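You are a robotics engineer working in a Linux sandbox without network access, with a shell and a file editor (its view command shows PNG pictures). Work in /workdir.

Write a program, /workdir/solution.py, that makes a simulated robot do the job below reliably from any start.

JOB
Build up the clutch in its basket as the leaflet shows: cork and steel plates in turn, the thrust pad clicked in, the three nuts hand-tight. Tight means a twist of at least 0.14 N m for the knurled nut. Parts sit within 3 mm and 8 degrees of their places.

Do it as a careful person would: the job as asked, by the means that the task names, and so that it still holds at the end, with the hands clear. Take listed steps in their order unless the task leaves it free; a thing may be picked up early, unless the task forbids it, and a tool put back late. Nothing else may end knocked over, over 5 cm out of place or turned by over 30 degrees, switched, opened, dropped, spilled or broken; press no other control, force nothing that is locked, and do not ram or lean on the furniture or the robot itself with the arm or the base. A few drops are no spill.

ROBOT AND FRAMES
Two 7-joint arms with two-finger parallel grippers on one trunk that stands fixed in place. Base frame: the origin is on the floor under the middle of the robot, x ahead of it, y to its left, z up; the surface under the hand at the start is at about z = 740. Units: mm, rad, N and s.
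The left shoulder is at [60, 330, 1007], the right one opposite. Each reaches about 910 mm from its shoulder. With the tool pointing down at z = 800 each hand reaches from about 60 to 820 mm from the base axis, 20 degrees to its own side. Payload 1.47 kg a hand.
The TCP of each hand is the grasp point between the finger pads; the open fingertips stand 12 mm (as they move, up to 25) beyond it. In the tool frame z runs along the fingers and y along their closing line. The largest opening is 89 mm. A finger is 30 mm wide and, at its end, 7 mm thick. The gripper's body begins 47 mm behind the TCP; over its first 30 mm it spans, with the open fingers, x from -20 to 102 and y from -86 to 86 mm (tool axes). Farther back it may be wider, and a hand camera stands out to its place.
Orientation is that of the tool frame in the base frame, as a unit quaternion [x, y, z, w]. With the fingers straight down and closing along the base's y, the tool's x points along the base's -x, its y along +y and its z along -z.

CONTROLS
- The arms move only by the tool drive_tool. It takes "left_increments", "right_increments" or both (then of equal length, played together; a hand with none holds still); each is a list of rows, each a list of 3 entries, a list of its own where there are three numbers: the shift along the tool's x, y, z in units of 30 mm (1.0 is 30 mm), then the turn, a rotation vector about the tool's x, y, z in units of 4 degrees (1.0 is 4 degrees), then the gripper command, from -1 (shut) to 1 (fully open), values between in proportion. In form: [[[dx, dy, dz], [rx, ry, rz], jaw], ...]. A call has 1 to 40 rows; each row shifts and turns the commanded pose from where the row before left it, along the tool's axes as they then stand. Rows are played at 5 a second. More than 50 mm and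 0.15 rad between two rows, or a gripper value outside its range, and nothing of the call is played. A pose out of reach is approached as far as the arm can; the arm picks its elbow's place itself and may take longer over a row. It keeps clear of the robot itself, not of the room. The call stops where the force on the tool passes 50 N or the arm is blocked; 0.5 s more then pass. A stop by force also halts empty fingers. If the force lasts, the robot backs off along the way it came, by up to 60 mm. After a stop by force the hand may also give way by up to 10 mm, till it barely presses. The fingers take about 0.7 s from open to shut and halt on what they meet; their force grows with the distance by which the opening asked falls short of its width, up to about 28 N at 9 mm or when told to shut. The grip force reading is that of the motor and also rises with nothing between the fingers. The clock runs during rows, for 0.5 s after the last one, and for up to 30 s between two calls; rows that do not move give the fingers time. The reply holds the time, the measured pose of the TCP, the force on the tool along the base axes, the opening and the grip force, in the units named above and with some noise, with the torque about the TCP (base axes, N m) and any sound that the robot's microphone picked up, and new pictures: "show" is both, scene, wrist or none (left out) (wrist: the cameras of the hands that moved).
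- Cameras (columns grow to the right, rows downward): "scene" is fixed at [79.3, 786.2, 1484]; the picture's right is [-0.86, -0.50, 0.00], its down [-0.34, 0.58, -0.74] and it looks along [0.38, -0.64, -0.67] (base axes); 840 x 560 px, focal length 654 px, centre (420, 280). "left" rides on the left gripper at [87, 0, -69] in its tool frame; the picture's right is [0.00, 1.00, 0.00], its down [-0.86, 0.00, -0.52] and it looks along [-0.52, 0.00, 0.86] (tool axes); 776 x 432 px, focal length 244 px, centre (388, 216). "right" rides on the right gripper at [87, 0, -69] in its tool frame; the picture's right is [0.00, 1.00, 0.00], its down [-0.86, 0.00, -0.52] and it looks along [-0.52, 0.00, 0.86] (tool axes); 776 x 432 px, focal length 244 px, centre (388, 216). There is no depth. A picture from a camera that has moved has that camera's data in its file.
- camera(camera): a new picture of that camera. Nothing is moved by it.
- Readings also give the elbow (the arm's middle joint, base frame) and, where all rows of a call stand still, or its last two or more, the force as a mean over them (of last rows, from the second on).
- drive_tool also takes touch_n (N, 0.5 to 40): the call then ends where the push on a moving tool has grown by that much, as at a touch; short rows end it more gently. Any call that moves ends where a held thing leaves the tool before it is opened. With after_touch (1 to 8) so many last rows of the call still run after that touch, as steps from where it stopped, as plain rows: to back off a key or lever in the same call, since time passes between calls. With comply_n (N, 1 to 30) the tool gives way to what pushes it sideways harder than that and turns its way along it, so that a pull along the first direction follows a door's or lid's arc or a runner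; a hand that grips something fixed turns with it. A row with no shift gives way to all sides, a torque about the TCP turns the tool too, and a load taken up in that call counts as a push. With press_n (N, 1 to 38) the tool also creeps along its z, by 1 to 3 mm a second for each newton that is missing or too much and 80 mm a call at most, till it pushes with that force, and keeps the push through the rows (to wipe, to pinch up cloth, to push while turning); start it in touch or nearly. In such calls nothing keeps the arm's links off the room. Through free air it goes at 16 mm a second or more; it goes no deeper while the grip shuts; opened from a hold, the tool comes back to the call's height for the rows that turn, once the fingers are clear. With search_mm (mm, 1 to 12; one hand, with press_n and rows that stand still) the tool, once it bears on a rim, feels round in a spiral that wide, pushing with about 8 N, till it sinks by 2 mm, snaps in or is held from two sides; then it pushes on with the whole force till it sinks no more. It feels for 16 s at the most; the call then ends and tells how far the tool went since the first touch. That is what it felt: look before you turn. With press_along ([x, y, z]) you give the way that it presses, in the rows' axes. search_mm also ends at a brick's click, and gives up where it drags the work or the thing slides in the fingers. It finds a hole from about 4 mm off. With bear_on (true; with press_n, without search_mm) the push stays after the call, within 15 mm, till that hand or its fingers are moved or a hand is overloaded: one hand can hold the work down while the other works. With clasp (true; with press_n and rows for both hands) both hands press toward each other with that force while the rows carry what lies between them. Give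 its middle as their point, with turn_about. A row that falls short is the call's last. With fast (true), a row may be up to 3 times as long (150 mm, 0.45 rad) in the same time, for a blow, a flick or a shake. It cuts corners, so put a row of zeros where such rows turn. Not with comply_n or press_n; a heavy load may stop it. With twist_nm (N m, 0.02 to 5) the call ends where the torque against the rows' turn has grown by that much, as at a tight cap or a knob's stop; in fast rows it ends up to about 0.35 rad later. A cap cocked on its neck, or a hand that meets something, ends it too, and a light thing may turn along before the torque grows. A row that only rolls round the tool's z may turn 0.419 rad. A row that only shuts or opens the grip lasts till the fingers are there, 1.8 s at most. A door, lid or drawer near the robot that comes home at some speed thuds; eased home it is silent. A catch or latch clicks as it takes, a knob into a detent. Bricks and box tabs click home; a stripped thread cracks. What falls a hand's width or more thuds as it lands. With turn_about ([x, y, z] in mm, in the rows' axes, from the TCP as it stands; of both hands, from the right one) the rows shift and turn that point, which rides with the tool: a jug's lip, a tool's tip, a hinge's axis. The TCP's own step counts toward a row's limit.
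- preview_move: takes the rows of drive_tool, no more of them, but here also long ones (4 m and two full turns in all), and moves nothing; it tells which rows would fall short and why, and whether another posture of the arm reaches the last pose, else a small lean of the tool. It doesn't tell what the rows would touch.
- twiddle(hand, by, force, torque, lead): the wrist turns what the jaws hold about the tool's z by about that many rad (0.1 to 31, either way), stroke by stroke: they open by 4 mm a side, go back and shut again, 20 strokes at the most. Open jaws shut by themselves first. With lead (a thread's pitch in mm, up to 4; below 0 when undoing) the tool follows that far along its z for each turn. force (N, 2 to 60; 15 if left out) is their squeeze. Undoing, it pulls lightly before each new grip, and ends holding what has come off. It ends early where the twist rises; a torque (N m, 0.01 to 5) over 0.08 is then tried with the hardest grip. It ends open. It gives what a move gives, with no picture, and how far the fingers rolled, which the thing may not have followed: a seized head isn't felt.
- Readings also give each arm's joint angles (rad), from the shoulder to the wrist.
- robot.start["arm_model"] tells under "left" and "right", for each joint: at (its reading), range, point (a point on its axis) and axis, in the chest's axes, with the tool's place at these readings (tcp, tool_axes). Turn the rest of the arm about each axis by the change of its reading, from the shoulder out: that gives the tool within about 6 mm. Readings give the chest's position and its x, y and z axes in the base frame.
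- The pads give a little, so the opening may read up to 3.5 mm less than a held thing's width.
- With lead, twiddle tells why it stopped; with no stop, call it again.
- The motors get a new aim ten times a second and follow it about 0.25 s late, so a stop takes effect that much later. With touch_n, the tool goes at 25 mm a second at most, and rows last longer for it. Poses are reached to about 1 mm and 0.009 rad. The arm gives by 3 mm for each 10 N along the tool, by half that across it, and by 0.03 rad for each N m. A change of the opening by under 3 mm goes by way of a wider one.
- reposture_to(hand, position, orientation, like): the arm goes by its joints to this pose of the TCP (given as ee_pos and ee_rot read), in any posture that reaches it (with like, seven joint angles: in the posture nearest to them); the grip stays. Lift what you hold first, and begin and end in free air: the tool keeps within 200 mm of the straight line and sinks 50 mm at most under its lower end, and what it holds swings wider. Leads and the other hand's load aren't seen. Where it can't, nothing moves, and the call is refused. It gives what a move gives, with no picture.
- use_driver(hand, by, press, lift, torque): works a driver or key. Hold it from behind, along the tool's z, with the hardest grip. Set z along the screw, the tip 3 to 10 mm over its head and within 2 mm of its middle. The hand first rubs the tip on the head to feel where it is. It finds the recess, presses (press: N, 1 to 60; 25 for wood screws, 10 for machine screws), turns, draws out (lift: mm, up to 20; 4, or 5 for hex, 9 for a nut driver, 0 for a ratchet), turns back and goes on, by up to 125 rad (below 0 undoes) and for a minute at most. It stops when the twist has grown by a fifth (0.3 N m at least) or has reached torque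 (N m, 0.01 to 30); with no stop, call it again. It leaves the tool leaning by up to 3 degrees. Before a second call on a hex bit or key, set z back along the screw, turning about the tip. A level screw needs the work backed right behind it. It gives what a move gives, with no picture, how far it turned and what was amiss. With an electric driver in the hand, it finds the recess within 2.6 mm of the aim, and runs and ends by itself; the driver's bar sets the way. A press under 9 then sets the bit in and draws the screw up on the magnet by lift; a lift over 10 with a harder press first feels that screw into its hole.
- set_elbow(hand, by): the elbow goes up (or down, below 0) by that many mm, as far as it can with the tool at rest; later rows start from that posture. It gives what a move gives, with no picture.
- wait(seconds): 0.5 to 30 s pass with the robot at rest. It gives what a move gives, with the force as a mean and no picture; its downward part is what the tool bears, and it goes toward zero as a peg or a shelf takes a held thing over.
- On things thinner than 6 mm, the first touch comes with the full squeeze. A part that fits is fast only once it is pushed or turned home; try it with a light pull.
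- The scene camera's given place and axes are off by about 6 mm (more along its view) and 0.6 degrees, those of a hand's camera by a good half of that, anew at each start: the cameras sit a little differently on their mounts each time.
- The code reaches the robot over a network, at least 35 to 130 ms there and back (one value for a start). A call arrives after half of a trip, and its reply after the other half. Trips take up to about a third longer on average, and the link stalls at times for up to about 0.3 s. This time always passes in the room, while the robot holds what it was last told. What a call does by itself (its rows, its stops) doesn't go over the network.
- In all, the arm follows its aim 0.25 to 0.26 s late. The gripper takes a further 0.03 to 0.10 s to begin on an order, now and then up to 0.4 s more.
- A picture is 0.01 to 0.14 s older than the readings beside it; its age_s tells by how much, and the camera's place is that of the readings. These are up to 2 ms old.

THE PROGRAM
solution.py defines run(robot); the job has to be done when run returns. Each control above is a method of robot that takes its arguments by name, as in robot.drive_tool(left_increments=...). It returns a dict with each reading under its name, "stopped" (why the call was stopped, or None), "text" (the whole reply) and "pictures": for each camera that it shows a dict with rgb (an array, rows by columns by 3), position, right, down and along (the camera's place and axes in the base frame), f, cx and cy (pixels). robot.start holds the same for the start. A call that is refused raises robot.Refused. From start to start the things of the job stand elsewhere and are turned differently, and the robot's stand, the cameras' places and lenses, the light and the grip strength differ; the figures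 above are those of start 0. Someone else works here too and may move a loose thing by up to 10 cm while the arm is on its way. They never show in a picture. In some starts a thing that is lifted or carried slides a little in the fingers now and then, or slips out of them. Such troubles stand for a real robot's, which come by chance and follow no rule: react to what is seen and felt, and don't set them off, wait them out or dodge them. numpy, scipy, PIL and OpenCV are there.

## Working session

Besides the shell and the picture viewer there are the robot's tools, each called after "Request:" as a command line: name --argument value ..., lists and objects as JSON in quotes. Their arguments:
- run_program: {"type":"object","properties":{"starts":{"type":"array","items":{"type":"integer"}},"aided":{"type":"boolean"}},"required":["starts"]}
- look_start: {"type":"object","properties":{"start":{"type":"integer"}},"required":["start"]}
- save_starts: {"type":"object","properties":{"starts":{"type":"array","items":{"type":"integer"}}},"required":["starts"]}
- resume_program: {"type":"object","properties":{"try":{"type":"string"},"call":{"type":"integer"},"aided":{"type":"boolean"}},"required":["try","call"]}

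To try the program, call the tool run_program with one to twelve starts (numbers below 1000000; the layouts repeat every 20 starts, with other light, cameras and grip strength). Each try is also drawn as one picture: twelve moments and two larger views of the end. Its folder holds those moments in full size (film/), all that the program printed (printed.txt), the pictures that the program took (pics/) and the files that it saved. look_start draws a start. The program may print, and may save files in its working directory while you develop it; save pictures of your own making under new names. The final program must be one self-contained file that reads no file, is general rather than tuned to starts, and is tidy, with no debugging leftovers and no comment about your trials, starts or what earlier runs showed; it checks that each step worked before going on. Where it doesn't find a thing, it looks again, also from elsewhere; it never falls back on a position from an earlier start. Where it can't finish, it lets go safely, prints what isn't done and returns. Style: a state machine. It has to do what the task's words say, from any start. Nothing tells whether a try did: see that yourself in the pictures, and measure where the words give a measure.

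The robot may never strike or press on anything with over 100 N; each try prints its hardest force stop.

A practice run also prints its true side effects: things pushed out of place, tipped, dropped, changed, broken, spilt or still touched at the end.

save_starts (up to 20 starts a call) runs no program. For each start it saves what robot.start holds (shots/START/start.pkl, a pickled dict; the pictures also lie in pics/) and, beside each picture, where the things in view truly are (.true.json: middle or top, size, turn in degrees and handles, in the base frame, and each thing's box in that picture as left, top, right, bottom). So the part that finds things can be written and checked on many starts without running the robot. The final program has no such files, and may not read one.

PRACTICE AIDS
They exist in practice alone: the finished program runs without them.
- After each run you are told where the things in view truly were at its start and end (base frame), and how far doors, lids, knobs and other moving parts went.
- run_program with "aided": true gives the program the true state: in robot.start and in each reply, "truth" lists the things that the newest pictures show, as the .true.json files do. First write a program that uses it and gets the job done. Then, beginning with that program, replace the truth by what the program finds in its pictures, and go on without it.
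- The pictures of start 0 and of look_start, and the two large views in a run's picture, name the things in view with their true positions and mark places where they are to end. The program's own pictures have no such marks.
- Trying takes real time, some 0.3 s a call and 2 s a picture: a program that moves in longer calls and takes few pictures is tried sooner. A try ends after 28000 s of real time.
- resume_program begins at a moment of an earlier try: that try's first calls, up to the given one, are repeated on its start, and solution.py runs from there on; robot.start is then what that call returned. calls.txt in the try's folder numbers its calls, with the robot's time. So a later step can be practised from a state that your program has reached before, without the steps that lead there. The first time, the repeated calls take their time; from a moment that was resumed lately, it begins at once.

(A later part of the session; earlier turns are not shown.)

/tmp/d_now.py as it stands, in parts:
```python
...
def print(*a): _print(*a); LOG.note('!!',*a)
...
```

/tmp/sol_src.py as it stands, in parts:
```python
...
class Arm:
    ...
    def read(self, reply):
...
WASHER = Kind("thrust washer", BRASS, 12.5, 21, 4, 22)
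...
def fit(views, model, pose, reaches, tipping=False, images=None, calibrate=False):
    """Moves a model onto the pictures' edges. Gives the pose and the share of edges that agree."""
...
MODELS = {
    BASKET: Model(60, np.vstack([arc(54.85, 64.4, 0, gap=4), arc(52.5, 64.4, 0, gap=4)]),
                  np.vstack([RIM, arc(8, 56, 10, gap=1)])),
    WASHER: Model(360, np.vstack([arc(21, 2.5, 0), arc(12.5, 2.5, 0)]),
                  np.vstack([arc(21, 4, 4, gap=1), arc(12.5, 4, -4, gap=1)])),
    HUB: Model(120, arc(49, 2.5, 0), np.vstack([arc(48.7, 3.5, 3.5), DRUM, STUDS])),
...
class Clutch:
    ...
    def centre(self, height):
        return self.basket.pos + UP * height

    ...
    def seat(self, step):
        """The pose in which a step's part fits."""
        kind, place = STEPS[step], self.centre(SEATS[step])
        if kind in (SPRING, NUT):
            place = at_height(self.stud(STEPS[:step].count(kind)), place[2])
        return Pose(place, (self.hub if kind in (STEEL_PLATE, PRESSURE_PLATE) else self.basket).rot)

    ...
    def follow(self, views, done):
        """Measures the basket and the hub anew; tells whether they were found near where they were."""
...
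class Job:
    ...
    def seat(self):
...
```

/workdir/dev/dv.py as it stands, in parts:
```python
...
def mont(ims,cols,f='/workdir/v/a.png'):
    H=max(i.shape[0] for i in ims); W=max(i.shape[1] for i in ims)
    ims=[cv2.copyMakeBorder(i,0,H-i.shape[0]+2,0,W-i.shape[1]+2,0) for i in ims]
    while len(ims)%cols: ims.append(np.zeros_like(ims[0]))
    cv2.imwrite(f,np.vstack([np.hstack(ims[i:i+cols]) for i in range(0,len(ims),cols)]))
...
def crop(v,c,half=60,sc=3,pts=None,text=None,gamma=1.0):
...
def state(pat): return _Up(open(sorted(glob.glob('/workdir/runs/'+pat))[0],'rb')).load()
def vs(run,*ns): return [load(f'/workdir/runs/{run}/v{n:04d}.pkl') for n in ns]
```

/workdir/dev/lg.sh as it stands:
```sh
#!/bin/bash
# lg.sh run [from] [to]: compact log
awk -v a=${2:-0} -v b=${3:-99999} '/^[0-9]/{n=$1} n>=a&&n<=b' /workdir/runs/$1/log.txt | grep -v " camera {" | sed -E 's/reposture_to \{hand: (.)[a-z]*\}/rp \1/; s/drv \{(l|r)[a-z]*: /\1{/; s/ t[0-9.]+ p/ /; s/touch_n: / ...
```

Request:
run_program --starts '[103,106,109,112,113,114,117,118,101,108,125,126]' --aided true

```text
start 103: the program ran to its end; ended at 1573 s after 1195 calls; force stops 0; side effects: none; picture: runs/023_start103/film.png
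truly, at the start (base frame, mm): clutch basket middle [500.0, 70.0, 784.0], turned -90.0 degrees; thrust washer middle [558.0, 170.0, 762.0], turned -90.0 degrees; clutch hub middle [293.0, 61.0, 781.0], turned -108.0 degrees; cork plate middle [365.0, 260.0, 761.0], turned -60.0 degrees; steel plate middle [365.0, -120.0, 761.0], turned -78.0 degrees; cork plate middle [515.0, 260.0, 761.0], turned -63.0 degrees; steel plate middle [515.0, -120.0, 761.0], turned -107.0 degrees; cork plate middle [365.0, 400.0, 761.0], turned -57.0 degrees; steel plate middle [515.0, -260.0, 761.0], turned -40.0 degrees; cork plate middle [515.0, 400.0, 761.0], turned -61.0 degrees; pressure plate middle [365.0, -260.0, 769.0], turned -75.0 degrees; clutch spring middle [269.0, 412.0, 750.0], turned 115.0 degrees; clutch spring middle [248.0, -59.0, 750.0], turned -81.0 degrees; clutch spring middle [393.0, 47.0, 762.0], turned 113.0 degrees; thrust pad middle [395.0, 80.0, 759.0], turned 159.0 degrees; knurled nut middle [272.0, -327.0, 745.0], turned 136.0 degrees
truly, at the end (base frame, mm): clutch basket middle [500.0, 70.0, 784.0], turned -90.0 degrees; clutch hub middle [500.0, 70.0, 819.0], turned -90.0 degrees; cork plate middle [500.0, 70.0, 807.0], turned 90.0 degrees; cork plate middle [500.0, 70.0, 799.0], turned -30.0 degrees; cork plate middle [500.0, 70.0, 803.0], turned -90.0 degrees; pressure plate middle [500.0, 69.0, 818.0], turned 30.0 degrees; clutch spring middle [518.0, 60.0, 827.0], turned -165.0 degrees; clutch spring middle [500.0, 91.0, 827.0], turned 48.0 degrees; clutch spring middle [483.0, 59.0, 827.0], turned -176.0 degrees; thrust pad middle [500.0, 69.0, 827.0], turned -115.0 degrees; knurled nut middle [519.0, 60.0, 842.0], turned -46.0 degrees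; knurled nut middle [500.0, 91.0, 842.0], turned 49.0 degrees; knurled nut middle [482.0, 59.0, 842.0], turned 80.0 degrees; clutch parts board middle [440.0, 70.0, 750.0], turned -90.0 degrees
Trouble: the left arm was stopped on its way
Trouble: the pressure plate has slipped out of the fingers
The clutch is built up.

start 106: the program ran to its end; ended at 1410 s after 1080 calls; force stops 0; side effects: none; picture: runs/023_start106/film.png
truly, at the start (base frame, mm): clutch basket middle [500.0, 120.0, 784.0], turned -90.0 degrees; thrust washer middle [558.0, 220.0, 762.0], turned -90.0 degrees; clutch hub middle [348.0, 120.0, 781.0], turned -70.0 degrees; cork plate middle [365.0, 310.0, 761.0], turned -60.0 degrees; steel plate middle [365.0, -70.0, 761.0], turned -78.0 degrees; cork plate middle [515.0, 310.0, 761.0], turned -63.0 degrees; steel plate middle [515.0, -70.0, 761.0], turned -107.0 degrees; cork plate middle [365.0, 450.0, 761.0], turned -57.0 degrees; steel plate middle [515.0, -210.0, 761.0], turned -40.0 degrees; cork plate middle [515.0, 450.0, 761.0], turned -61.0 degrees; pressure plate middle [365.0, -210.0, 769.0], turned -75.0 degrees; clutch spring middle [436.0, 14.0, 762.0], turned -13.0 degrees; clutch spring middle [256.0, 232.0, 750.0], turned -98.0 degrees; clutch spring middle [458.0, 210.0, 762.0], turned 177.0 degrees; thrust pad middle [608.0, 52.0, 747.0], turned -172.0 degrees; knurled nut middle [254.0, 54.0, 745.0], turned -45.0 degrees
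truly, at the end (base frame, mm): clutch basket middle [500.0, 120.0, 784.0], turned -90.0 degrees; clutch hub middle [500.0, 120.0, 819.0], turned -90.0 degrees; cork plate middle [500.0, 120.0, 807.0], turned 151.0 degrees; pressure plate middle [500.0, 120.0, 818.0], turned 30.0 degrees; clutch spring middle [482.0, 110.0, 827.0], turned 106.0 degrees; clutch spring middle [518.0, 110.0, 827.0], turned -21.0 degrees; clutch spring middle [500.0, 141.0, 827.0], turned 177.0 degrees; thrust pad middle [500.0, 120.0, 827.0], turned 8.0 degrees; knurled nut middle [500.0, 141.0, 842.0], turned -70.0 degrees; knurled nut middle [518.0, 110.0, 842.0], turned -148.0 degrees; knurled nut middle [482.0, 110.0, 842.0], turned -167.0 degrees; clutch parts board middle [440.0, 120.0, 750.0], turned -90.0 degrees
The clutch is built up.

start 109: the program ran to its end; ended at 729 s after 444 calls; force stops 0; side effects: none; picture: runs/023_start109/film.png
truly, at the start (base frame, mm): clutch basket middle [550.0, 120.0, 784.0], turned -90.0 degrees; thrust washer middle [608.0, 220.0, 762.0], turned -90.0 degrees; clutch hub middle [398.0, 120.0, 781.0], turned -70.0 degrees; cork plate middle [415.0, 310.0, 761.0], turned -60.0 degrees; steel plate middle [415.0, -70.0, 761.0], turned -78.0 degrees; cork plate middle [565.0, 310.0, 761.0], turned -63.0 degrees; steel plate middle [565.0, -70.0, 761.0], turned -107.0 degrees; cork plate middle [415.0, 450.0, 761.0], turned -57.0 degrees; steel plate middle [565.0, -210.0, 761.0], turned -40.0 degrees; cork plate middle [565.0, 450.0, 761.0], turned -61.0 degrees; pressure plate middle [415.0, -210.0, 769.0], turned -75.0 degrees; clutch spring middle [654.0, 145.0, 750.0], turned 79.0 degrees; clutch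 spring middle [315.0, 243.0, 750.0], turned 177.0 degrees; clutch spring middle [656.0, -31.0, 750.0], turned 8.0 degrees; thrust pad middle [637.0, 115.0, 759.0], turned -103.0 degrees; knurled nut middle [557.0, 26.0, 757.0], turned 18.0 degrees
truly, at the end (base frame, mm): clutch basket middle [550.0, 120.0, 784.0], turned -90.0 degrees; clutch hub middle [552.0, 121.0, 822.0], turned -89.0 degrees; cork plate middle [415.0, 310.0, 761.0], turned -60.0 degrees; steel plate middle [415.0, -70.0, 761.0], turned -78.0 degrees; cork plate middle [565.0, 310.0, 761.0], turned -63.0 degrees; steel plate middle [565.0, -70.0, 761.0], turned -107.0 degrees; cork plate middle [415.0, 450.0, 761.0], turned -57.0 degrees; steel plate middle [565.0, -210.0, 761.0], turned -40.0 degrees; cork plate middle [565.0, 450.0, 761.0], turned -61.0 degrees; pressure plate middle [415.0, -210.0, 769.0], turned -75.0 degrees; clutch spring middle [654.0, 145.0, 750.0], turned 79.0 degrees; clutch spring middle [315.0, 243.0, 750.0], turned 177.0 degrees; clutch spring middle [656.0, -31.0, 750.0], turned 8.0 degrees; thrust pad middle [637.0, 115.0, 759.0], turned -103.0 degrees; knurled nut middle [557.0, 26.0, 757.0], turned 18.0 degrees; knurled nut middle [438.0, 24.0, 757.0], turned -52.0 degrees
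Trouble: the hub stays 3 mm over its seat
Trouble: the hub stays 3 mm over its seat
Trouble: the hub stays 3 mm over its seat
Trouble: the hub stays 3 mm over its seat
Trouble: the hub stays 3 mm over its seat
Trouble: the hub stays 2 mm over its seat
Trouble: the hub stays 3 mm over its seat
Trouble: the hub stays 3 mm over its seat
Trouble: the hub stays 3 mm over its seat
Not fitted: hub, cork plate, steel plate, cork plate, steel plate, cork plate, steel plate, cork plate, pressure plate, thrust pad, spring, spring, spring, nut, nut, nut

start 112: the program ran to its end; ended at 1734 s after 1308 calls; force stops 0; side effects: none; picture: runs/023_start112/film.png
truly, at the start (base frame, mm): clutch basket middle [602.0, 123.0, 784.0], turned -90.0 degrees; thrust washer middle [660.0, 223.0, 762.0], turned -90.0 degrees; clutch hub middle [450.0, 123.0, 781.0], turned -70.0 degrees; cork plate middle [467.0, 313.0, 761.0], turned -60.0 degrees; steel plate middle [468.0, -67.0, 761.0], turned -78.0 degrees; cork plate middle [617.0, 313.0, 761.0], turned -63.0 degrees; steel plate middle [618.0, -67.0, 761.0], turned -107.0 degrees; cork plate middle [466.0, 453.0, 761.0], turned -57.0 degrees; steel plate middle [619.0, -207.0, 761.0], turned -40.0 degrees; cork plate middle [616.0, 453.0, 761.0], turned -61.0 degrees; pressure plate middle [468.0, -313.0, 755.0], turned 74.0 degrees; clutch spring middle [362.0, 83.0, 750.0], turned -74.0 degrees; clutch spring middle [351.0, 203.0, 750.0], turned 65.0 degrees; clutch spring middle [553.0, 36.0, 762.0], turned 9.0 degrees; thrust pad middle [379.0, -52.0, 747.0], turned 94.0 degrees; knurled nut middle [439.0, -150.0, 757.0], turned 144.0 degrees
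truly, at the end (base frame, mm): clutch basket middle [603.0, 123.0, 784.0], turned -90.0 degrees; clutch hub middle [603.0, 123.0, 819.0], turned -90.0 degrees; cork plate middle [603.0, 123.0, 794.0], turned 151.0 degrees; cork plate middle [602.0, 123.0, 803.0], turned -89.0 degrees; cork plate middle [602.0, 123.0, 799.0], turned 151.0 degrees; cork plate middle [603.0, 123.0, 807.0], turned 151.0 degrees; pressure plate middle [602.0, 123.0, 818.0], turned -89.0 degrees; clutch spring middle [585.0, 113.0, 827.0], turned 45.0 degrees; clutch spring middle [602.0, 145.0, 827.0], turned 155.0 degrees; clutch spring middle [620.0, 113.0, 827.0], turned 99.0 degrees; thrust pad middle [602.0, 123.0, 827.0], turned 125.0 degrees; knurled nut middle [585.0, 113.0, 842.0], turned 30.0 degrees; knurled nut middle [621.0, 113.0, 842.0], turned 141.0 degrees; knurled nut middle [603.0, 144.0, 842.0], turned 141.0 degrees
Trouble: the nut did not stay in the fingers
Trouble: the nut has slipped out of the fingers
Trouble: the left arm was stopped on its way
Trouble: the nut does not come tight
Trouble: the nut cannot be reached
Trouble: the nut cannot be reached
Trouble: the nut cannot be reached
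Trouble: the nut cannot be reached
Trouble: the nut cannot be reached
Trouble: the nut cannot be reached
Trouble: the nut cannot be reached
Not fitted: nut

start 113: the program crashed; ended at 2600 s after 1841 calls; force stops 0; side effects: none; picture: runs/023_start113/film.png
truly, at the start (base frame, mm): clutch basket middle [500.0, 70.0, 784.0], turned -90.0 degrees; thrust washer middle [558.0, 170.0, 762.0], turned -90.0 degrees; clutch hub middle [348.0, 70.0, 781.0], turned -70.0 degrees; cork plate middle [365.0, 260.0, 761.0], turned -60.0 degrees; steel plate middle [365.0, -120.0, 761.0], turned -78.0 degrees; cork plate middle [515.0, 260.0, 761.0], turned -63.0 degrees; steel plate middle [515.0, -120.0, 761.0], turned -107.0 degrees; cork plate middle [365.0, 400.0, 761.0], turned -57.0 degrees; steel plate middle [515.0, -260.0, 761.0], turned -40.0 degrees; cork plate middle [515.0, 400.0, 761.0], turned -61.0 degrees; pressure plate middle [365.0, -260.0, 769.0], turned -75.0 degrees; clutch spring middle [255.0, 88.0, 750.0], turned -174.0 degrees; clutch spring middle [403.0, -40.0, 762.0], turned 2.0 degrees; clutch spring middle [265.0, 207.0, 750.0], turned -152.0 degrees; thrust pad middle [260.0, -142.0, 747.0], turned -100.0 degrees; knurled nut middle [273.0, -217.0, 745.0], turned 76.0 degrees
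truly, at the end (base frame, mm): clutch basket middle [500.0, 70.0, 784.0], turned -90.0 degrees; clutch hub middle [500.0, 70.0, 819.0], turned -90.0 degrees; cork plate middle [500.0, 70.0, 807.0], turned -90.0 degrees; pressure plate middle [500.0, 70.0, 818.0], turned 150.0 degrees; clutch spring middle [499.0, 91.0, 827.0], turned -74.0 degrees; clutch spring middle [519.0, 60.0, 827.0], turned -73.0 degrees; thrust pad middle [500.0, 70.0, 827.0], turned 20.0 degrees; knurled nut middle [500.0, 91.0, 842.0], turned -67.0 degrees; knurled nut middle [481.0, 60.0, 842.0], turned -15.0 degrees; knurled nut middle [603.0, 16.0, 749.0], turned 91.0 degrees; clutch parts board middle [440.0, 70.0, 750.0], turned -90.0 degrees; clutch leaflet middle [743.0, -12.0, 873.0], turned -93.0 degrees
Trouble: the spring is not where it was seen
Trouble: the nut offers no grip within reach
Trouble: the nut does not come tight
Trouble: the nut does not come tight
Trouble: the nut does not come tight
Trouble: the nut does not come tight
Trouble: the nut does not come tight
Trouble: the nut does not come tight
Trouble: the nut does not come tight
Traceback (most recent call last):
  File "solution.py", line 1792, in run
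    try: job.run()
         ~~~~~~~^^
  File "solution.py", line 1203, in run
    state = state()
  File "solution.py", line 1730, in w
    return f(self,*a,**k)
  File "solution.py", line 1582, in screw_on
    arm.roll(max(arm.joints[6], 0) if stops else STROKE)
    ~~~~~~~~^^^^^^^^^^^^^^^^^^^^^^^^^^^^^^^^^^^^^^^^^^^^
  File "solution.py", line 209, in roll
    self.play([self.row(roll=(0, 0, angle / count))] * count, **options)
    ~~~~~~~~~^^^^^^^^^^^^^^^^^^^^^^^^^^^^^^^^^^^^^^^^^^^^^^^^^^^^^^^^^^^
  File "solution.py", line 175, in play
    self.read(self.robot.drive_tool(**{self.side + "_increments": rows}, **options))
              ~~~~~~~~~~~~~~~~~~~~~^^^^^^^^^^^^^^^^^^^^^^^^^^^^^^^^^^^^^^^^^^^^^^^^
  File "solution.py", line 1655, in call
    if o.get('t',0)>TMAX: raise SystemError('dev time guard')
                          ^^^^^^^^^^^^^^^^^^^^^^^^^^^^^^^^^^^
SystemError: dev time guard

start 114: the program ran to its end; ended at 1382 s after 1021 calls; force stops 0; side effects: none; picture: runs/023_start114/film.png
truly, at the start (base frame, mm): clutch basket middle [500.0, 120.0, 784.0], turned -90.0 degrees; thrust washer middle [558.0, 220.0, 762.0], turned -90.0 degrees; clutch hub middle [341.0, 142.0, 781.0], turned 1.0 degrees; cork plate middle [365.0, 310.0, 761.0], turned -60.0 degrees; steel plate middle [365.0, -70.0, 761.0], turned -78.0 degrees; cork plate middle [515.0, 310.0, 761.0], turned -63.0 degrees; steel plate middle [515.0, -70.0, 761.0], turned -107.0 degrees; cork plate middle [365.0, 450.0, 761.0], turned -57.0 degrees; steel plate middle [515.0, -210.0, 761.0], turned -40.0 degrees; cork plate middle [515.0, 450.0, 761.0], turned -61.0 degrees; pressure plate middle [360.0, -270.0, 762.0], turned 144.0 degrees; clutch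 spring middle [250.0, 50.0, 750.0], turned -3.0 degrees; clutch spring middle [439.0, 26.0, 762.0], turned 162.0 degrees; clutch spring middle [606.0, 33.0, 750.0], turned 147.0 degrees; thrust pad middle [617.0, -171.0, 747.0], turned -56.0 degrees; knurled nut middle [287.0, 33.0, 757.0], turned 28.0 degrees
truly, at the end (base frame, mm): clutch basket middle [500.0, 120.0, 784.0], turned -90.0 degrees; clutch hub middle [500.0, 120.0, 819.0], turned 31.0 degrees; cork plate middle [500.0, 120.0, 799.0], turned 150.0 degrees; cork plate middle [500.0, 120.0, 807.0], turned 150.0 degrees; pressure plate middle [500.0, 120.0, 818.0], turned -87.0 degrees; clutch spring middle [499.0, 141.0, 827.0], turned 86.0 degrees; clutch spring middle [482.0, 110.0, 827.0], turned -78.0 degrees; clutch spring middle [518.0, 110.0, 827.0], turned 16.0 degrees; thrust pad middle [500.0, 120.0, 827.0], turned -27.0 degrees; knurled nut middle [500.0, 141.0, 842.0], turned 80.0 degrees; knurled nut middle [482.0, 109.0, 842.0], turned 166.0 degrees; knurled nut middle [518.0, 110.0, 842.0], turned -70.0 degrees; clutch parts board middle [440.0, 120.0, 750.0], turned -90.0 degrees
The clutch is built up.

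start 117: the program ran to its end; ended at 1633 s after 1161 calls; force stops 0; side effects: none; picture: runs/023_start117/film.png
truly, at the start (base frame, mm): clutch basket middle [550.0, 70.0, 784.0], turned -90.0 degrees; thrust washer middle [608.0, 170.0, 762.0], turned -90.0 degrees; clutch hub middle [398.0, 70.0, 781.0], turned -70.0 degrees; cork plate middle [415.0, 260.0, 761.0], turned -60.0 degrees; steel plate middle [415.0, -120.0, 761.0], turned -78.0 degrees; cork plate middle [565.0, 260.0, 761.0], turned -63.0 degrees; steel plate middle [565.0, -120.0, 761.0], turned -107.0 degrees; cork plate middle [415.0, 400.0, 761.0], turned -57.0 degrees; steel plate middle [565.0, -260.0, 761.0], turned -40.0 degrees; cork plate middle [565.0, 400.0, 761.0], turned -61.0 degrees; pressure plate middle [339.0, -316.0, 757.0], turned -54.0 degrees; clutch spring middle [319.0, 344.0, 750.0], turned 49.0 degrees; clutch spring middle [310.0, 155.0, 750.0], turned -116.0 degrees; clutch spring middle [660.0, 147.0, 750.0], turned 52.0 degrees; thrust pad middle [325.0, -23.0, 747.0], turned -73.0 degrees; knurled nut middle [322.0, -122.0, 745.0], turned 25.0 degrees
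truly, at the end (base frame, mm): clutch basket middle [550.0, 70.0, 784.0], turned -90.0 degrees; clutch hub middle [550.0, 71.0, 819.0], turned -90.0 degrees; cork plate middle [550.0, 70.0, 807.0], turned -90.0 degrees; pressure plate middle [550.0, 70.0, 818.0], turned 30.0 degrees; clutch spring middle [550.0, 92.0, 827.0], turned -162.0 degrees; clutch spring middle [568.0, 60.0, 827.0], turned -79.0 degrees; thrust pad middle [550.0, 70.0, 827.0], turned -44.0 degrees; knurled nut middle [532.0, 60.0, 842.0], turned -107.0 degrees; knurled nut middle [568.0, 60.0, 842.0], turned 180.0 degrees; knurled nut middle [550.0, 92.0, 842.0], turned 1.0 degrees
Trouble: the hub is not where it was seen
Trouble: the nut has been moved
The clutch is built up.

start 118: the program ran to its end; ended at 1370 s after 1039 calls; force stops 0; side effects: none; picture: runs/023_start118/film.png
truly, at the start (base frame, mm): clutch basket middle [500.0, 120.0, 784.0], turned -90.0 degrees; thrust washer middle [558.0, 220.0, 762.0], turned -90.0 degrees; clutch hub middle [297.0, 123.0, 781.0], turned 121.0 degrees; cork plate middle [365.0, 310.0, 761.0], turned -60.0 degrees; steel plate middle [365.0, -70.0, 761.0], turned -78.0 degrees; cork plate middle [515.0, 310.0, 761.0], turned -63.0 degrees; steel plate middle [515.0, -70.0, 761.0], turned -107.0 degrees; cork plate middle [365.0, 450.0, 761.0], turned -57.0 degrees; steel plate middle [515.0, -210.0, 761.0], turned -40.0 degrees; cork plate middle [515.0, 450.0, 761.0], turned -61.0 degrees; pressure plate middle [300.0, -266.0, 759.0], turned 100.0 degrees; clutch spring middle [503.0, 20.0, 762.0], turned 109.0 degrees; clutch spring middle [358.0, 212.0, 762.0], turned -90.0 degrees; clutch spring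 middle [611.0, 395.0, 750.0], turned 124.0 degrees; thrust pad middle [606.0, 157.0, 747.0], turned 62.0 degrees; knurled nut middle [252.0, 20.0, 745.0], turned -21.0 degrees
truly, at the end (base frame, mm): clutch basket middle [500.0, 120.0, 784.0], turned -90.0 degrees; clutch hub middle [500.0, 120.0, 819.0], turned 150.0 degrees; cork plate middle [500.0, 120.0, 794.0], turned 150.0 degrees; cork plate middle [500.0, 120.0, 803.0], turned -90.0 degrees; cork plate middle [500.0, 121.0, 799.0], turned -90.0 degrees; cork plate middle [500.0, 121.0, 808.0], turned -90.0 degrees; pressure plate middle [500.0, 120.0, 818.0], turned -90.0 degrees; clutch spring middle [503.0, 20.0, 762.0], turned 109.0 degrees; clutch spring middle [611.0, 395.0, 750.0], turned 124.0 degrees; thrust pad middle [476.0, 42.0, 760.0], turned -69.0 degrees; knurled nut middle [252.0, 20.0, 745.0], turned -21.0 degrees; knurled nut middle [590.0, 16.0, 757.0], turned -76.0 degrees; knurled nut middle [255.0, -90.0, 745.0], turned 136.0 degrees; clutch parts board middle [440.0, 120.0, 750.0], turned -90.0 degrees
Trouble: the left arm was stopped on its way
Trouble: the thrust pad offers no grip within reach
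Trouble: the thrust pad offers no grip within reach
Trouble: the thrust pad offers no grip within reach
Trouble: the thrust pad is not where it was seen
Trouble: the thrust pad is not where it was seen
Trouble: the thrust pad is not where it was seen
Trouble: the thrust pad is not where it was seen
Trouble: the thrust pad is not where it was seen
Not fitted: thrust pad, spring, spring, spring, nut, nut, nut

start 101: the program ran to its end; ended at 1660 s after 1206 calls; force stops 0; side effects: none; picture: runs/023_start101/film.png
truly, at the start (base frame, mm): clutch basket middle [450.0, 120.0, 784.0], turned -90.0 degrees; thrust washer middle [508.0, 220.0, 762.0], turned -90.0 degrees; clutch hub middle [245.0, 158.0, 781.0], turned -26.0 degrees; cork plate middle [315.0, 310.0, 761.0], turned -60.0 degrees; steel plate middle [315.0, -70.0, 761.0], turned -78.0 degrees; cork plate middle [465.0, 310.0, 761.0], turned -63.0 degrees; steel plate middle [465.0, -70.0, 761.0], turned -107.0 degrees; cork plate middle [315.0, 450.0, 761.0], turned -57.0 degrees; steel plate middle [465.0, -210.0, 761.0], turned -40.0 degrees; cork plate middle [465.0, 450.0, 761.0], turned -61.0 degrees; pressure plate middle [248.0, -270.0, 758.0], turned 69.0 degrees; clutch spring middle [205.0, 70.0, 750.0], turned 149.0 degrees; clutch spring middle [205.0, 422.0, 750.0], turned 179.0 degrees; clutch spring middle [347.0, 64.0, 762.0], turned 53.0 degrees; thrust pad middle [574.0, 15.0, 747.0], turned -129.0 degrees; knurled nut middle [204.0, -28.0, 745.0], turned 141.0 degrees
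truly, at the end (base frame, mm): clutch basket middle [450.0, 120.0, 784.0], turned -90.0 degrees; clutch hub middle [450.0, 120.0, 819.0], turned -89.0 degrees; cork plate middle [450.0, 120.0, 794.0], turned 90.0 degrees; cork plate middle [450.0, 120.0, 803.0], turned 151.0 degrees; cork plate middle [450.0, 120.0, 799.0], turned -30.0 degrees; cork plate middle [450.0, 120.0, 807.0], turned 150.0 degrees; pressure plate middle [451.0, 120.0, 818.0], turned 152.0 degrees; clutch spring middle [450.0, 141.0, 827.0], turned -101.0 degrees; clutch spring middle [468.0, 110.0, 827.0], turned -149.0 degrees; clutch spring middle [433.0, 109.0, 827.0], turned 173.0 degrees; thrust pad middle [451.0, 120.0, 827.0], turned -44.0 degrees; knurled nut middle [450.0, 141.0, 842.0], turned 117.0 degrees; knurled nut middle [432.0, 109.0, 842.0], turned 12.0 degrees; knurled nut middle [469.0, 110.0, 842.0], turned 50.0 degrees; clutch parts board middle [390.0, 120.0, 750.0], turned -90.0 degrees
Trouble: the nut is not where it was seen
The clutch is built up.

start 108: the program ran to its end; ended at 1672 s after 1246 calls; force stops 0; side effects: none; picture: runs/023_start108/film.png
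truly, at the start (base frame, mm): clutch basket middle [617.0, 41.0, 784.0], turned 105.0 degrees; thrust washer middle [658.0, 170.0, 762.0], turned -90.0 degrees; clutch hub middle [395.0, 31.0, 781.0], turned -108.0 degrees; cork plate middle [465.0, 260.0, 761.0], turned -60.0 degrees; steel plate middle [465.0, -120.0, 761.0], turned -78.0 degrees; cork plate middle [615.0, 260.0, 761.0], turned -63.0 degrees; steel plate middle [615.0, -120.0, 761.0], turned -107.0 degrees; cork plate middle [465.0, 400.0, 761.0], turned -57.0 degrees; steel plate middle [615.0, -260.0, 761.0], turned -40.0 degrees; cork plate middle [615.0, 400.0, 761.0], turned -61.0 degrees; pressure plate middle [461.0, -285.0, 763.0], turned 17.0 degrees; clutch spring middle [416.0, 132.0, 762.0], turned 136.0 degrees; clutch spring middle [508.0, 47.0, 762.0], turned -70.0 degrees; clutch spring middle [366.0, 331.0, 750.0], turned -178.0 degrees; thrust pad middle [720.0, -234.0, 747.0], turned -167.0 degrees; knurled nut middle [704.0, -77.0, 751.0], turned -80.0 degrees
truly, at the end (base frame, mm): clutch basket middle [617.0, 41.0, 784.0], turned 105.0 degrees; clutch hub middle [617.0, 41.0, 819.0], turned -136.0 degrees; cork plate middle [617.0, 41.0, 794.0], turned 165.0 degrees; cork plate middle [617.0, 41.0, 807.0], turned -135.0 degrees; cork plate middle [617.0, 41.0, 799.0], turned -135.0 degrees; cork plate middle [617.0, 41.0, 803.0], turned -135.0 degrees; pressure plate middle [617.0, 41.0, 818.0], turned 102.0 degrees; clutch spring middle [597.0, 47.0, 827.0], turned -152.0 degrees; clutch spring middle [622.0, 21.0, 827.0], turned 83.0 degrees; clutch spring middle [632.0, 56.0, 827.0], turned 123.0 degrees; thrust pad middle [617.0, 41.0, 827.0], turned 177.0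 degrees; knurled nut middle [622.0, 21.0, 842.0], turned -39.0 degrees; knurled nut middle [632.0, 56.0, 842.0], turned 156.0 degrees; knurled nut middle [597.0, 47.0, 842.0], turned 136.0 degrees
Trouble: the left arm was stopped on its way
Trouble: the nut does not come tight
The clutch is built up.

start 125: the program ran to its end; ended at 648 s after 470 calls; force stops 0; side effects: none; picture: runs/023_start125/film.png
truly, at the start (base frame, mm): clutch basket middle [550.0, 70.0, 784.0], turned -90.0 degrees; thrust washer middle [608.0, 170.0, 762.0], turned -90.0 degrees; clutch hub middle [398.0, 70.0, 781.0], turned -70.0 degrees; cork plate middle [415.0, 260.0, 761.0], turned -60.0 degrees; steel plate middle [415.0, -120.0, 761.0], turned -78.0 degrees; cork plate middle [565.0, 260.0, 761.0], turned -63.0 degrees; steel plate middle [565.0, -120.0, 761.0], turned -107.0 degrees; cork plate middle [415.0, 400.0, 761.0], turned -57.0 degrees; steel plate middle [565.0, -260.0, 761.0], turned -40.0 degrees; cork plate middle [565.0, 400.0, 761.0], turned -61.0 degrees; pressure plate middle [415.0, -260.0, 769.0], turned -75.0 degrees; clutch spring middle [305.0, 187.0, 750.0], turned 117.0 degrees; clutch spring middle [576.0, -27.0, 762.0], turned 156.0 degrees; clutch spring middle [307.0, 304.0, 750.0], turned -134.0 degrees; thrust pad middle [641.0, 17.0, 759.0], turned -83.0 degrees; knurled nut middle [393.0, -37.0, 757.0], turned 72.0 degrees
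truly, at the end (base frame, mm): clutch basket middle [550.0, 70.0, 784.0], turned -90.0 degrees; clutch hub middle [550.0, 71.0, 819.0], turned -90.0 degrees; cork plate middle [415.0, 260.0, 761.0], turned -60.0 degrees; steel plate middle [402.0, 86.0, 753.0], turned -59.0 degrees; cork plate middle [565.0, 260.0, 761.0], turned -63.0 degrees; steel plate middle [565.0, -120.0, 761.0], turned -107.0 degrees; cork plate middle [415.0, 400.0, 761.0], turned -57.0 degrees; steel plate middle [565.0, -260.0, 761.0], turned -40.0 degrees; pressure plate middle [415.0, -260.0, 769.0], turned -75.0 degrees; clutch spring middle [305.0, 187.0, 750.0], turned 117.0 degrees; clutch spring middle [576.0, -27.0, 762.0], turned 156.0 degrees; clutch spring middle [307.0, 304.0, 750.0], turned -134.0 degrees; thrust pad middle [641.0, 17.0, 759.0], turned -83.0 degrees; knurled nut middle [393.0, -37.0, 757.0], turned 72.0 degrees; knurled nut middle [320.0, -72.0, 745.0], turned 103.0 degrees; knurled nut middle [526.0, -27.0, 757.0], turned 76.0 degrees
Not fitted: steel plate, cork plate, steel plate, cork plate, steel plate, cork plate, pressure plate, thrust pad, spring, spring, spring, nut, nut, nut

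start 126: the program ran to its end; ended at 666 s after 474 calls; force stops 0; side effects: none; picture: runs/023_start126/film.png
truly, at the start (base frame, mm): clutch basket middle [500.0, 120.0, 784.0], turned -90.0 degrees; thrust washer middle [558.0, 220.0, 762.0], turned -90.0 degrees; clutch hub middle [348.0, 120.0, 781.0], turned -70.0 degrees; cork plate middle [365.0, 310.0, 761.0], turned -60.0 degrees; steel plate middle [365.0, -70.0, 761.0], turned -78.0 degrees; cork plate middle [515.0, 310.0, 761.0], turned -63.0 degrees; steel plate middle [515.0, -70.0, 761.0], turned -107.0 degrees; cork plate middle [365.0, 450.0, 761.0], turned -57.0 degrees; steel plate middle [515.0, -210.0, 761.0], turned -40.0 degrees; cork plate middle [515.0, 450.0, 761.0], turned -61.0 degrees; pressure plate middle [365.0, -210.0, 769.0], turned -75.0 degrees; clutch spring middle [436.0, 14.0, 762.0], turned -14.0 degrees; clutch spring middle [256.0, 232.0, 750.0], turned -98.0 degrees; clutch spring middle [458.0, 210.0, 762.0], turned 177.0 degrees; thrust pad middle [608.0, 52.0, 747.0], turned -172.0 degrees; knurled nut middle [254.0, 54.0, 745.0], turned -45.0 degrees
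truly, at the end (base frame, mm): clutch basket middle [500.0, 120.0, 784.0], turned -90.0 degrees; clutch hub middle [500.0, 120.0, 819.0], turned -89.0 degrees; cork plate middle [365.0, 310.0, 761.0], turned -60.0 degrees; steel plate middle [350.0, 125.0, 753.0], turned -58.0 degrees; cork plate middle [515.0, 310.0, 761.0], turned -63.0 degrees; steel plate middle [515.0, -70.0, 761.0], turned -107.0 degrees; cork plate middle [365.0, 450.0, 761.0], turned -57.0 degrees; steel plate middle [515.0, -210.0, 761.0], turned -40.0 degrees; cork plate middle [515.0, 450.0, 761.0], turned -61.0 degrees; pressure plate middle [365.0, -210.0, 769.0], turned -75.0 degrees; clutch spring middle [436.0, 14.0, 762.0], turned -14.0 degrees; clutch spring middle [256.0, 232.0, 750.0], turned -98.0 degrees; clutch spring middle [458.0, 210.0, 762.0], turned 177.0 degrees; thrust pad middle [608.0, 52.0, 747.0], turned -172.0 degrees; knurled nut middle [254.0, 54.0, 745.0], turned -45.0 degrees; knurled nut middle [528.0, 13.0, 757.0], turned -180.0 degrees
Not fitted: steel plate, cork plate, steel plate, cork plate, steel plate, cork plate, pressure plate, thrust pad, spring, spring, spring, nut, nut, nut
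```

```bash
cd /workdir/dev; for s in 125 126; do grep "VAR" ../runs/023_start$s/log.txt | cut -c1-200; done; n=$(grep -m1 "== sight_in step 1" ../runs/023_start109/log.txt | sed -E 's/.*call ([0-9]+).*/\1/'); W=200 ./lg.sh 023_start109 $((n-1)) $((n+42)) | grep -v " rp "
```

```text
# VAR in 0 0 89 z 777.04 777.21 777.11 w 88.4 88.4 88.4 ([399.0, 70.0, 753.0], 0)
# VAR in 0 0 54 z 777.04 777.62 777.12 w 53.6 53.6 53.6 ([399.0, 70.0, 753.0], 0)
# VAR in 30 0 89 z 777.04 777.02 776.42 w 88.8 88.8 88.8 ([399.0, 71.0, 753.0], 0)
# VAR in 0 3 57 z 777.04 777.12 777.12 w 56.9 56.9 56.9 ([399.0, 71.0, 753.0], 0)
# VAR in 30 3 54 z 777.04 777.24 777.24 w 53.6 53.6 53.6 ([399.0, 71.0, 753.0], 0)
# VAR lean -20 0 0 z 781.04 781.03 782.33 w 0.1 0.1 0.1 ([404.0, 77.0, 753.0], 0)
# VAR lean -45 0 0 z 780.57 780.84 781.14 w 17.0 17.0 17.0 ([404.0, 77.0, 767.0], 0)
# VAR lean -62 0 0 z 777.13 777.71 777.81 w 17.0 17.0 17.0 ([405.0, 78.0, 767.0], 0)
# VAR lean -45 2 14 z 780.57 780.91 781.01 w 17.3 17.3 17.3 ([406.0, 79.0, 767.0], 0)
# VAR lean -8 2 0 z 779.29 779.42 780.22 w 0.2 0.2 0.2 ([402.0, 86.0, 753.0], 0)
# VAR lean -70 no way
# VAR lean -20 0 0 z 781.3 780.84 781.84 w 0.0 0.0 0.0 ([342.0, 127.0, 753.0], 0)
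# VAR lean -45 0 0 z 780.83 780.83 781.03 w 17.4 17.4 17.4 ([343.0, 127.0, 768.0], 0)
# VAR lean -62 0 0 z 777.39 777.32 777.42 w 17.2 17.2 17.2 ([343.0, 128.0, 767.0], 0)
# VAR lean -45 2 14 z 780.83 780.87 781.07 w 17.2 17.2 17.2 ([343.0, 128.0, 767.0], 0)
# VAR lean -8 2 0 z 779.55 779.47 779.87 w 0.0 0.0 0.0 ([350.0, 126.0, 753.0], 0)
# VAR lean -70 no way
# VAR in 0 0 89 z 777.3 777.16 777.16 w 88.5 88.5 88.5 ([350.0, 126.0, 753.0], 0)
# VAR in 0 0 54 z 777.3 777.25 777.25 w 53.4 53.4 53.4 ([350.0, 126.0, 753.0], 0)
# VAR in 30 0 89 z 777.3 777.26 777.06 w 88.9 88.9 88.9 ([350.0, 126.0, 753.0], 0)
# VAR in 0 3 57 z 777.3 777.17 777.17 w 57.2 57.2 57.2 ([350.0, 126.0, 753.0], 0)
# VAR in 30 3 54 z 777.3 777.27 777.27 w 53.6 53.6 53.6 ([350.0, 125.0, 753.0], 0)
140 l{3} [398.4,120.1,890.0] [170.1,0.0,0.1] f[-0.4,0.1,-1.2] w68.1
# == sight_in step 1 
# measure_held hub [0.05,-0.06,0.18] [0.02,-0.32,0.12] 0.6
# == lower step 1 
143 l{1} [550.9,120.7,894.6] [150.2,0.2,0.4] f[0.2,1.0,-2.3] w68.1
144 l{9,T3.0} [550.5,120.7,849.9] [150.2,0.4,0.0] f[0.2,-1.8,-1.4] w68.1
145 l{1} [550.3,120.8,849.6] [150.2,0.4,0.0] f[-0.6,0.2,-1.6] w68.1
146 l{1} [550.4,120.7,849.7] [150.2,0.4,0.0] f[-0.9,-0.1,-2.3] w68.1
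147 l{1} [549.9,119.5,850.1] [150.2,0.4,0.0] f[-0.1,0.0,-1.5] w68.1
148 l{1} [549.7,120.1,849.8] [150.2,0.4,0.0] f[1.0,0.2,-1.4] w68.1
149 l{2,T3.0} [549.5,120.2,840.7] [150.2,0.4,0.0] f[0.1,0.1,-1.6] w68.1
150 l{1} [549.5,120.2,840.6] [150.2,0.4,0.0] f[-0.1,-0.9,-1.6] w68.1
# == seat step 1 
151 l{5,T4} [550.3,120.1,823.7] [150.2,0.4,0.0] f[0.3,0.0,-1.4] w68.1 | stopped in row 5 (left hand): TOUCH
152 l{2,T6} [550.5,119.8,823.1] [150.2,0.4,0.0] f[0.5,-0.3,-2.4] w68.1 | stopped in row 2 (left hand): TOUCH
153 l{2,press_n: 10,,search_mm: 3} [549.9,119.7,822.0] [149.8,1.9,-0.6] f[0.0,0.5,0.2] w68.1 | the left tool went since the first touch: [-0.3, 0.0, -1.0] | stopped in row 2 (left hand): it sank and b
155 l{40,press_n: 8,,} [552.2,118.4,817.6] [149.2,2.3,-0.6] f[-0.1,0.9,6.7] w68.1
157 l{3} [552.0,118.4,817.3] [149.0,2.4,-0.4] f[-0.3,-0.1,-2.9] w73.5
158 l{2} [552.4,118.9,824.0] [149.1,2.5,-0.4] f[-1.1,0.1,-0.4] w74.5
159 l{5} [551.9,118.0,889.4] [149.1,2.3,-0.5] f[-0.2,0.4,-0.1] w74.5
# == tamp step 1 
160 l{1} [550.6,119.7,889.3] [149.1,0.1,0.0] f[0.7,0.5,0.4] w71.7
161 l{16,T4} [550.6,119.9,814.9] [149.1,0.1,0.0] f[0.1,-0.1,0.6] w71.7 | stopped in row 16 (left hand): TOUCH
162 l{1} [550.1,120.3,817.1] [149.1,0.1,0.0] f[0.9,0.2,-0.5] w71.7
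163 l{1} [550.4,120.2,817.1] [149.1,0.1,0.0] f[-0.3,-0.1,-0.3] w71.7
164 l{2,T3.0} [550.8,120.0,815.0] [149.1,0.1,0.0] f[0.0,-0.2,0.8] w71.7 | stopped in row 2 (left hand): TOUCH
165 l{40,press_n: 5,,} [551.3,119.3,814.6] [149.1,0.2,-0.1] f[-0.2,0.9,4.6] w72.0
167 l{1} [551.7,119.3,816.4] [149.1,0.0,-0.1] f[-0.6,-0.2,-0.3] w71.0
168 l{1} [551.2,119.8,816.5] [149.1,0.1,-0.1] f[0.6,-2.1,-0.7] w71.0
169 l{1} [549.6,120.7,816.5] [149.1,0.1,-0.1] f[-0.6,-0.1,0.5] w71.0
170 l{1} [550.4,120.2,815.7] [149.1,0.0,-0.1] f[-0.4,0.0,0.3] w71.5
171 l{2,T3.0} [550.6,120.0,815.3] [149.1,0.0,-0.1] f[0.0,0.9,0.1] w71.5 | stopped in row 2 (left hand): TOUCH
172 l{40,press_n: 5,,} [551.1,119.7,814.7] [148.8,0.2,-0.1] f[0.1,-0.1,5.9] w72.0
174 l{1} [551.0,120.1,815.7] [148.8,0.1,-0.1] f[-0.6,-0.6,0.4] w71.3
175 l{1} [551.1,120.1,816.6] [148.8,0.2,-0.1] f[-0.6,0.0,0.3] w71.3
176 l{1} [550.4,119.5,816.6] [148.8,0.2,-0.1] f[0.0,1.1,0.0] w71.8
177 l{1} [550.0,120.6,815.7] [148.8,0.2,-0.1] f[0.1,-0.2,0.5] w71.8
178 l{2,T3.0} [550.2,120.4,815.3] [148.8,0.2,-0.1] f[-0.7,-0.9,1.1] w71.8 | stopped in row 2 (left hand): TOUCH
179 l{40,press_n: 5,,} [550.3,120.6,814.7] [148.7,0.3,-0.2] f[-0.2,0.0,4.4] w71.9
# !! Trouble: the hub stays 3 mm over its seat
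# == recover step 1 
182 l{1} [550.6,121.0,814.0] [149.0,0.1,0.1] f[-1.5,-2.2,-0.9] w77.3
183 l{6} [550.2,120.3,894.1] [149.0,0.2,-0.1] f[0.0,-0.3,-0.1] w78.1
# == search_clutch step 1 
```

```bash
cd /workdir/dev; for s in 103 112 118 108; do echo "--- $s"; grep -B4 "stopped on its way" ../runs/023_start$s/log.txt | cut -c1-400; done
```

```text
--- 103
433 drv {left: 3} t564.3 p[471.3,262.7,822.3] ypr[-93.0,0.0,0.2] f[-0.4,0.3,0.2] w23.1
# == carry step 8 call 433 
434 drv {left: 3} t565.5 p[471.5,263.0,891.3] ypr[-93.0,0.0,0.2] f[0.4,0.8,-0.2] w16.0
435 reposture_to {hand: left} t566.6 p[474.8,176.5,893.1] ypr[-106.6,0.4,0.2] f[-2.3,-3.1,1.3] w0.0 | stopped (left hand): the held thing left the tool; the commanded pose is now the measured one
# !! Trouble: the left arm was stopped on its way
--- 112
1067 drv {left: 3} t1422.5 p[450.9,-66.1,823.2] ypr[90.1,-0.1,-0.1] f[-0.4,-0.2,-0.4] w18.9
# == carry step 16 call 1067 
1068 drv {left: 2} t1423.7 p[452.0,-66.6,861.3] ypr[90.1,0.0,-0.2] f[0.3,-0.8,0.4] w18.0
1069 reposture_to {hand: left} t1424.8 p[503.1,-27.7,870.8] ypr[107.2,-0.3,-0.9] f[3.5,3.3,-0.6] w0.0 | stopped (left hand): the held thing left the tool; the commanded pose is now the measured one
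# !! Trouble: the left arm was stopped on its way
--- 118
589 drv {left: 3} t841.1 p[365.9,-58.9,825.5] ypr[90.2,0.0,-0.2] f[-1.1,-0.2,-0.2] w16.0
# == carry step 10 call 589 
590 drv {left: 2} t842.2 p[366.3,-59.1,859.2] ypr[90.2,0.0,-0.2] f[-1.0,-0.2,0.1] w16.0
591 reposture_to {hand: left} t845.1 p[491.2,114.5,897.7] ypr[-149.8,-0.1,0.0] f[-0.6,-0.2,1.1] w0.0 | heard: thud | stopped (left hand): the held thing left the tool; the commanded pose is now the measured one
# !! Trouble: the left arm was stopped on its way
--- 108
916 drv {left: 3} t1214.8 p[464.0,-119.3,822.8] ypr[89.8,-0.2,0.0] f[0.0,-0.1,-0.6] w18.9
# == carry step 15 call 916 
917 drv {left: 2} t1215.9 p[464.2,-119.8,861.1] ypr[89.8,-0.1,-0.1] f[-1.0,0.4,-0.4] w0.0
918 reposture_to {hand: left} t1216.8 p[473.0,-112.1,862.0] ypr[92.9,-0.3,-0.3] f[1.7,0.7,-0.3] w0.0 | stopped (left hand): the held thing left the tool; the commanded pose is now the measured one
# !! Trouble: the left arm was stopped on its way
```

```bash
cd /workdir/dev; cat > t5.py <<'P'
from dv import *
import re
ims=[]
for d in sorted(glob.glob('/workdir/runs/02[23]_start*')):
    run=d.split('/')[-1]; L=open(d+'/log.txt').read().split('\n')
    i=next(i for i,l in enumerate(L) if l.startswith('# == inspect step 0')); n=int(re.search(r'call (\d+)',L[i])[1])
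    ns=[int(k.split()[0]) for k in L[i+1:i+9] if ' camera ' in k][:2]
    j=state(f'{run}/st{n:04d}_inspect.pk'); c=j.clutch; V=vs(run,*ns); c.follow(V,1)
    p,sh=fit(V,MODELS[WASHER].edges,c.seat(0),(6,3,2,1.5),tipping=True)
    T=[t for t in V[0].truth if 'washer' in t['name']]
    i=next(i for i,l in enumerate(L) if l.startswith('# == seat step 1'))
    print(run,(p.pos-c.centre(0)).round(1),round(p.tilt,1),round(sh,2),T and (T[0]['centre'],T[0]['tilt'],T[0]['foot_top_z']),re.search(r'p\[[^]]*\]',L[i+1])[0])
    if run[-3:] in('109','t53','106'): ims+=[crop(v,c.centre(36),55,3.8,text=run) for v in V]
mont(ims,3)
P
python3 t5.py
```

```text
022_start43 [-0.3 -0.4 33.8] 1.3 0.85 ([500.0, 70.0, 788.0], 0, [786.0, 790.0]) p[500.1,69.9,820.8]
022_start45 [ 0.5 -0.  34.1] 1.7 0.9 ([550.0, 70.0, 788.0], 0, [786.0, 790.0]) p[550.1,69.9,820.0]
022_start46 [ 0.4 -0.4 33.5] 2.4 0.91 ([500.0, 120.0, 788.0], 0, [786.0, 790.0]) p[500.9,119.5,821.1]
022_start53 [ 0.6  0.1 35.8] 4.8 0.91 ([501.0, 70.0, 790.0], 6, [785.0, 796.0]) p[499.7,70.3,826.2]
022_start65 [ 0.4  0.1 34.1] 2.7 0.81 ([550.0, 70.0, 788.0], 0, [786.0, 790.0]) p[549.4,70.3,820.1]
022_start66 [ 0.2  0.4 34.3] 2.5 0.85 ([500.0, 121.0, 788.0], 0, [786.0, 790.0]) p[500.0,120.3,819.6]
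022_start73 [ 0.7  0.5 35.8] 5.2 0.95 ([501.0, 71.0, 790.0], 6, [786.0, 794.0]) p[500.0,70.6,824.4]
022_start85 [ 0.4 -0.2 33.8] 2.4 0.87 ([550.0, 70.0, 788.0], 0, [786.0, 790.0]) p[549.6,70.3,820.3]
023_start101 [ 0.2 -0.8 36.2] 5.9 0.93 ([450.0, 119.0, 790.0], 7, [785.0, 796.0]) p[453.5,118.1,822.4]
023_start103 [-0.4 -0.2 33.7] 0.6 0.89 ([499.0, 70.0, 788.0], 0, [786.0, 790.0]) p[500.1,70.3,821.2]
023_start106 [ 0.4 -0.7 32.9] 2.6 0.89 ([500.0, 120.0, 788.0], 0, [786.0, 790.0]) p[499.3,120.1,834.2]
023_start108 [-0.5 -0.1 34. ] 2.6 0.9 ([616.0, 41.0, 788.0], 0, [786.0, 790.0]) p[617.3,42.1,824.7]
023_start109 [ 1.  -0.5 36.4] 5.7 0.92 ([551.0, 120.0, 790.0], 7, [786.0, 795.0]) p[550.3,120.1,823.7]
023_start112 [-0.  -0.4 33.6] 2.5 0.77 ([602.0, 123.0, 788.0], 0, [786.0, 790.0]) p[602.1,122.8,819.8]
023_start113 [ 0.8 -0.  33.3] 1.3 0.93 ([501.0, 70.0, 788.0], 0, [786.0, 790.0]) p[500.6,70.0,820.8]
023_start114 [ 0.1 -0.7 33.6] 2.4 0.92 ([500.0, 119.0, 788.0], 0, [786.0, 790.0]) p[499.0,120.2,821.3]
023_start117 [ 0.8  0.2 33.5] 0.3 0.86 ([551.0, 70.0, 788.0], 0, [786.0, 790.0]) p[549.8,70.7,820.5]
023_start118 [ 0.6  0.3 36.4] 6.3 0.92 ([501.0, 121.0, 790.0], 6, [786.0, 794.0]) p[499.4,120.1,823.3]
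023_start125 [ 0.5  0.  33.9] 0.5 0.83 ([551.0, 70.0, 788.0], 0, [786.0, 790.0]) p[550.0,70.3,819.5]
023_start126 [ 1.1 -0.2 36.1] 6.3 0.91 ([501.0, 120.0, 790.0], 7, [786.0, 795.0]) p[499.9,120.2,823.7]
```

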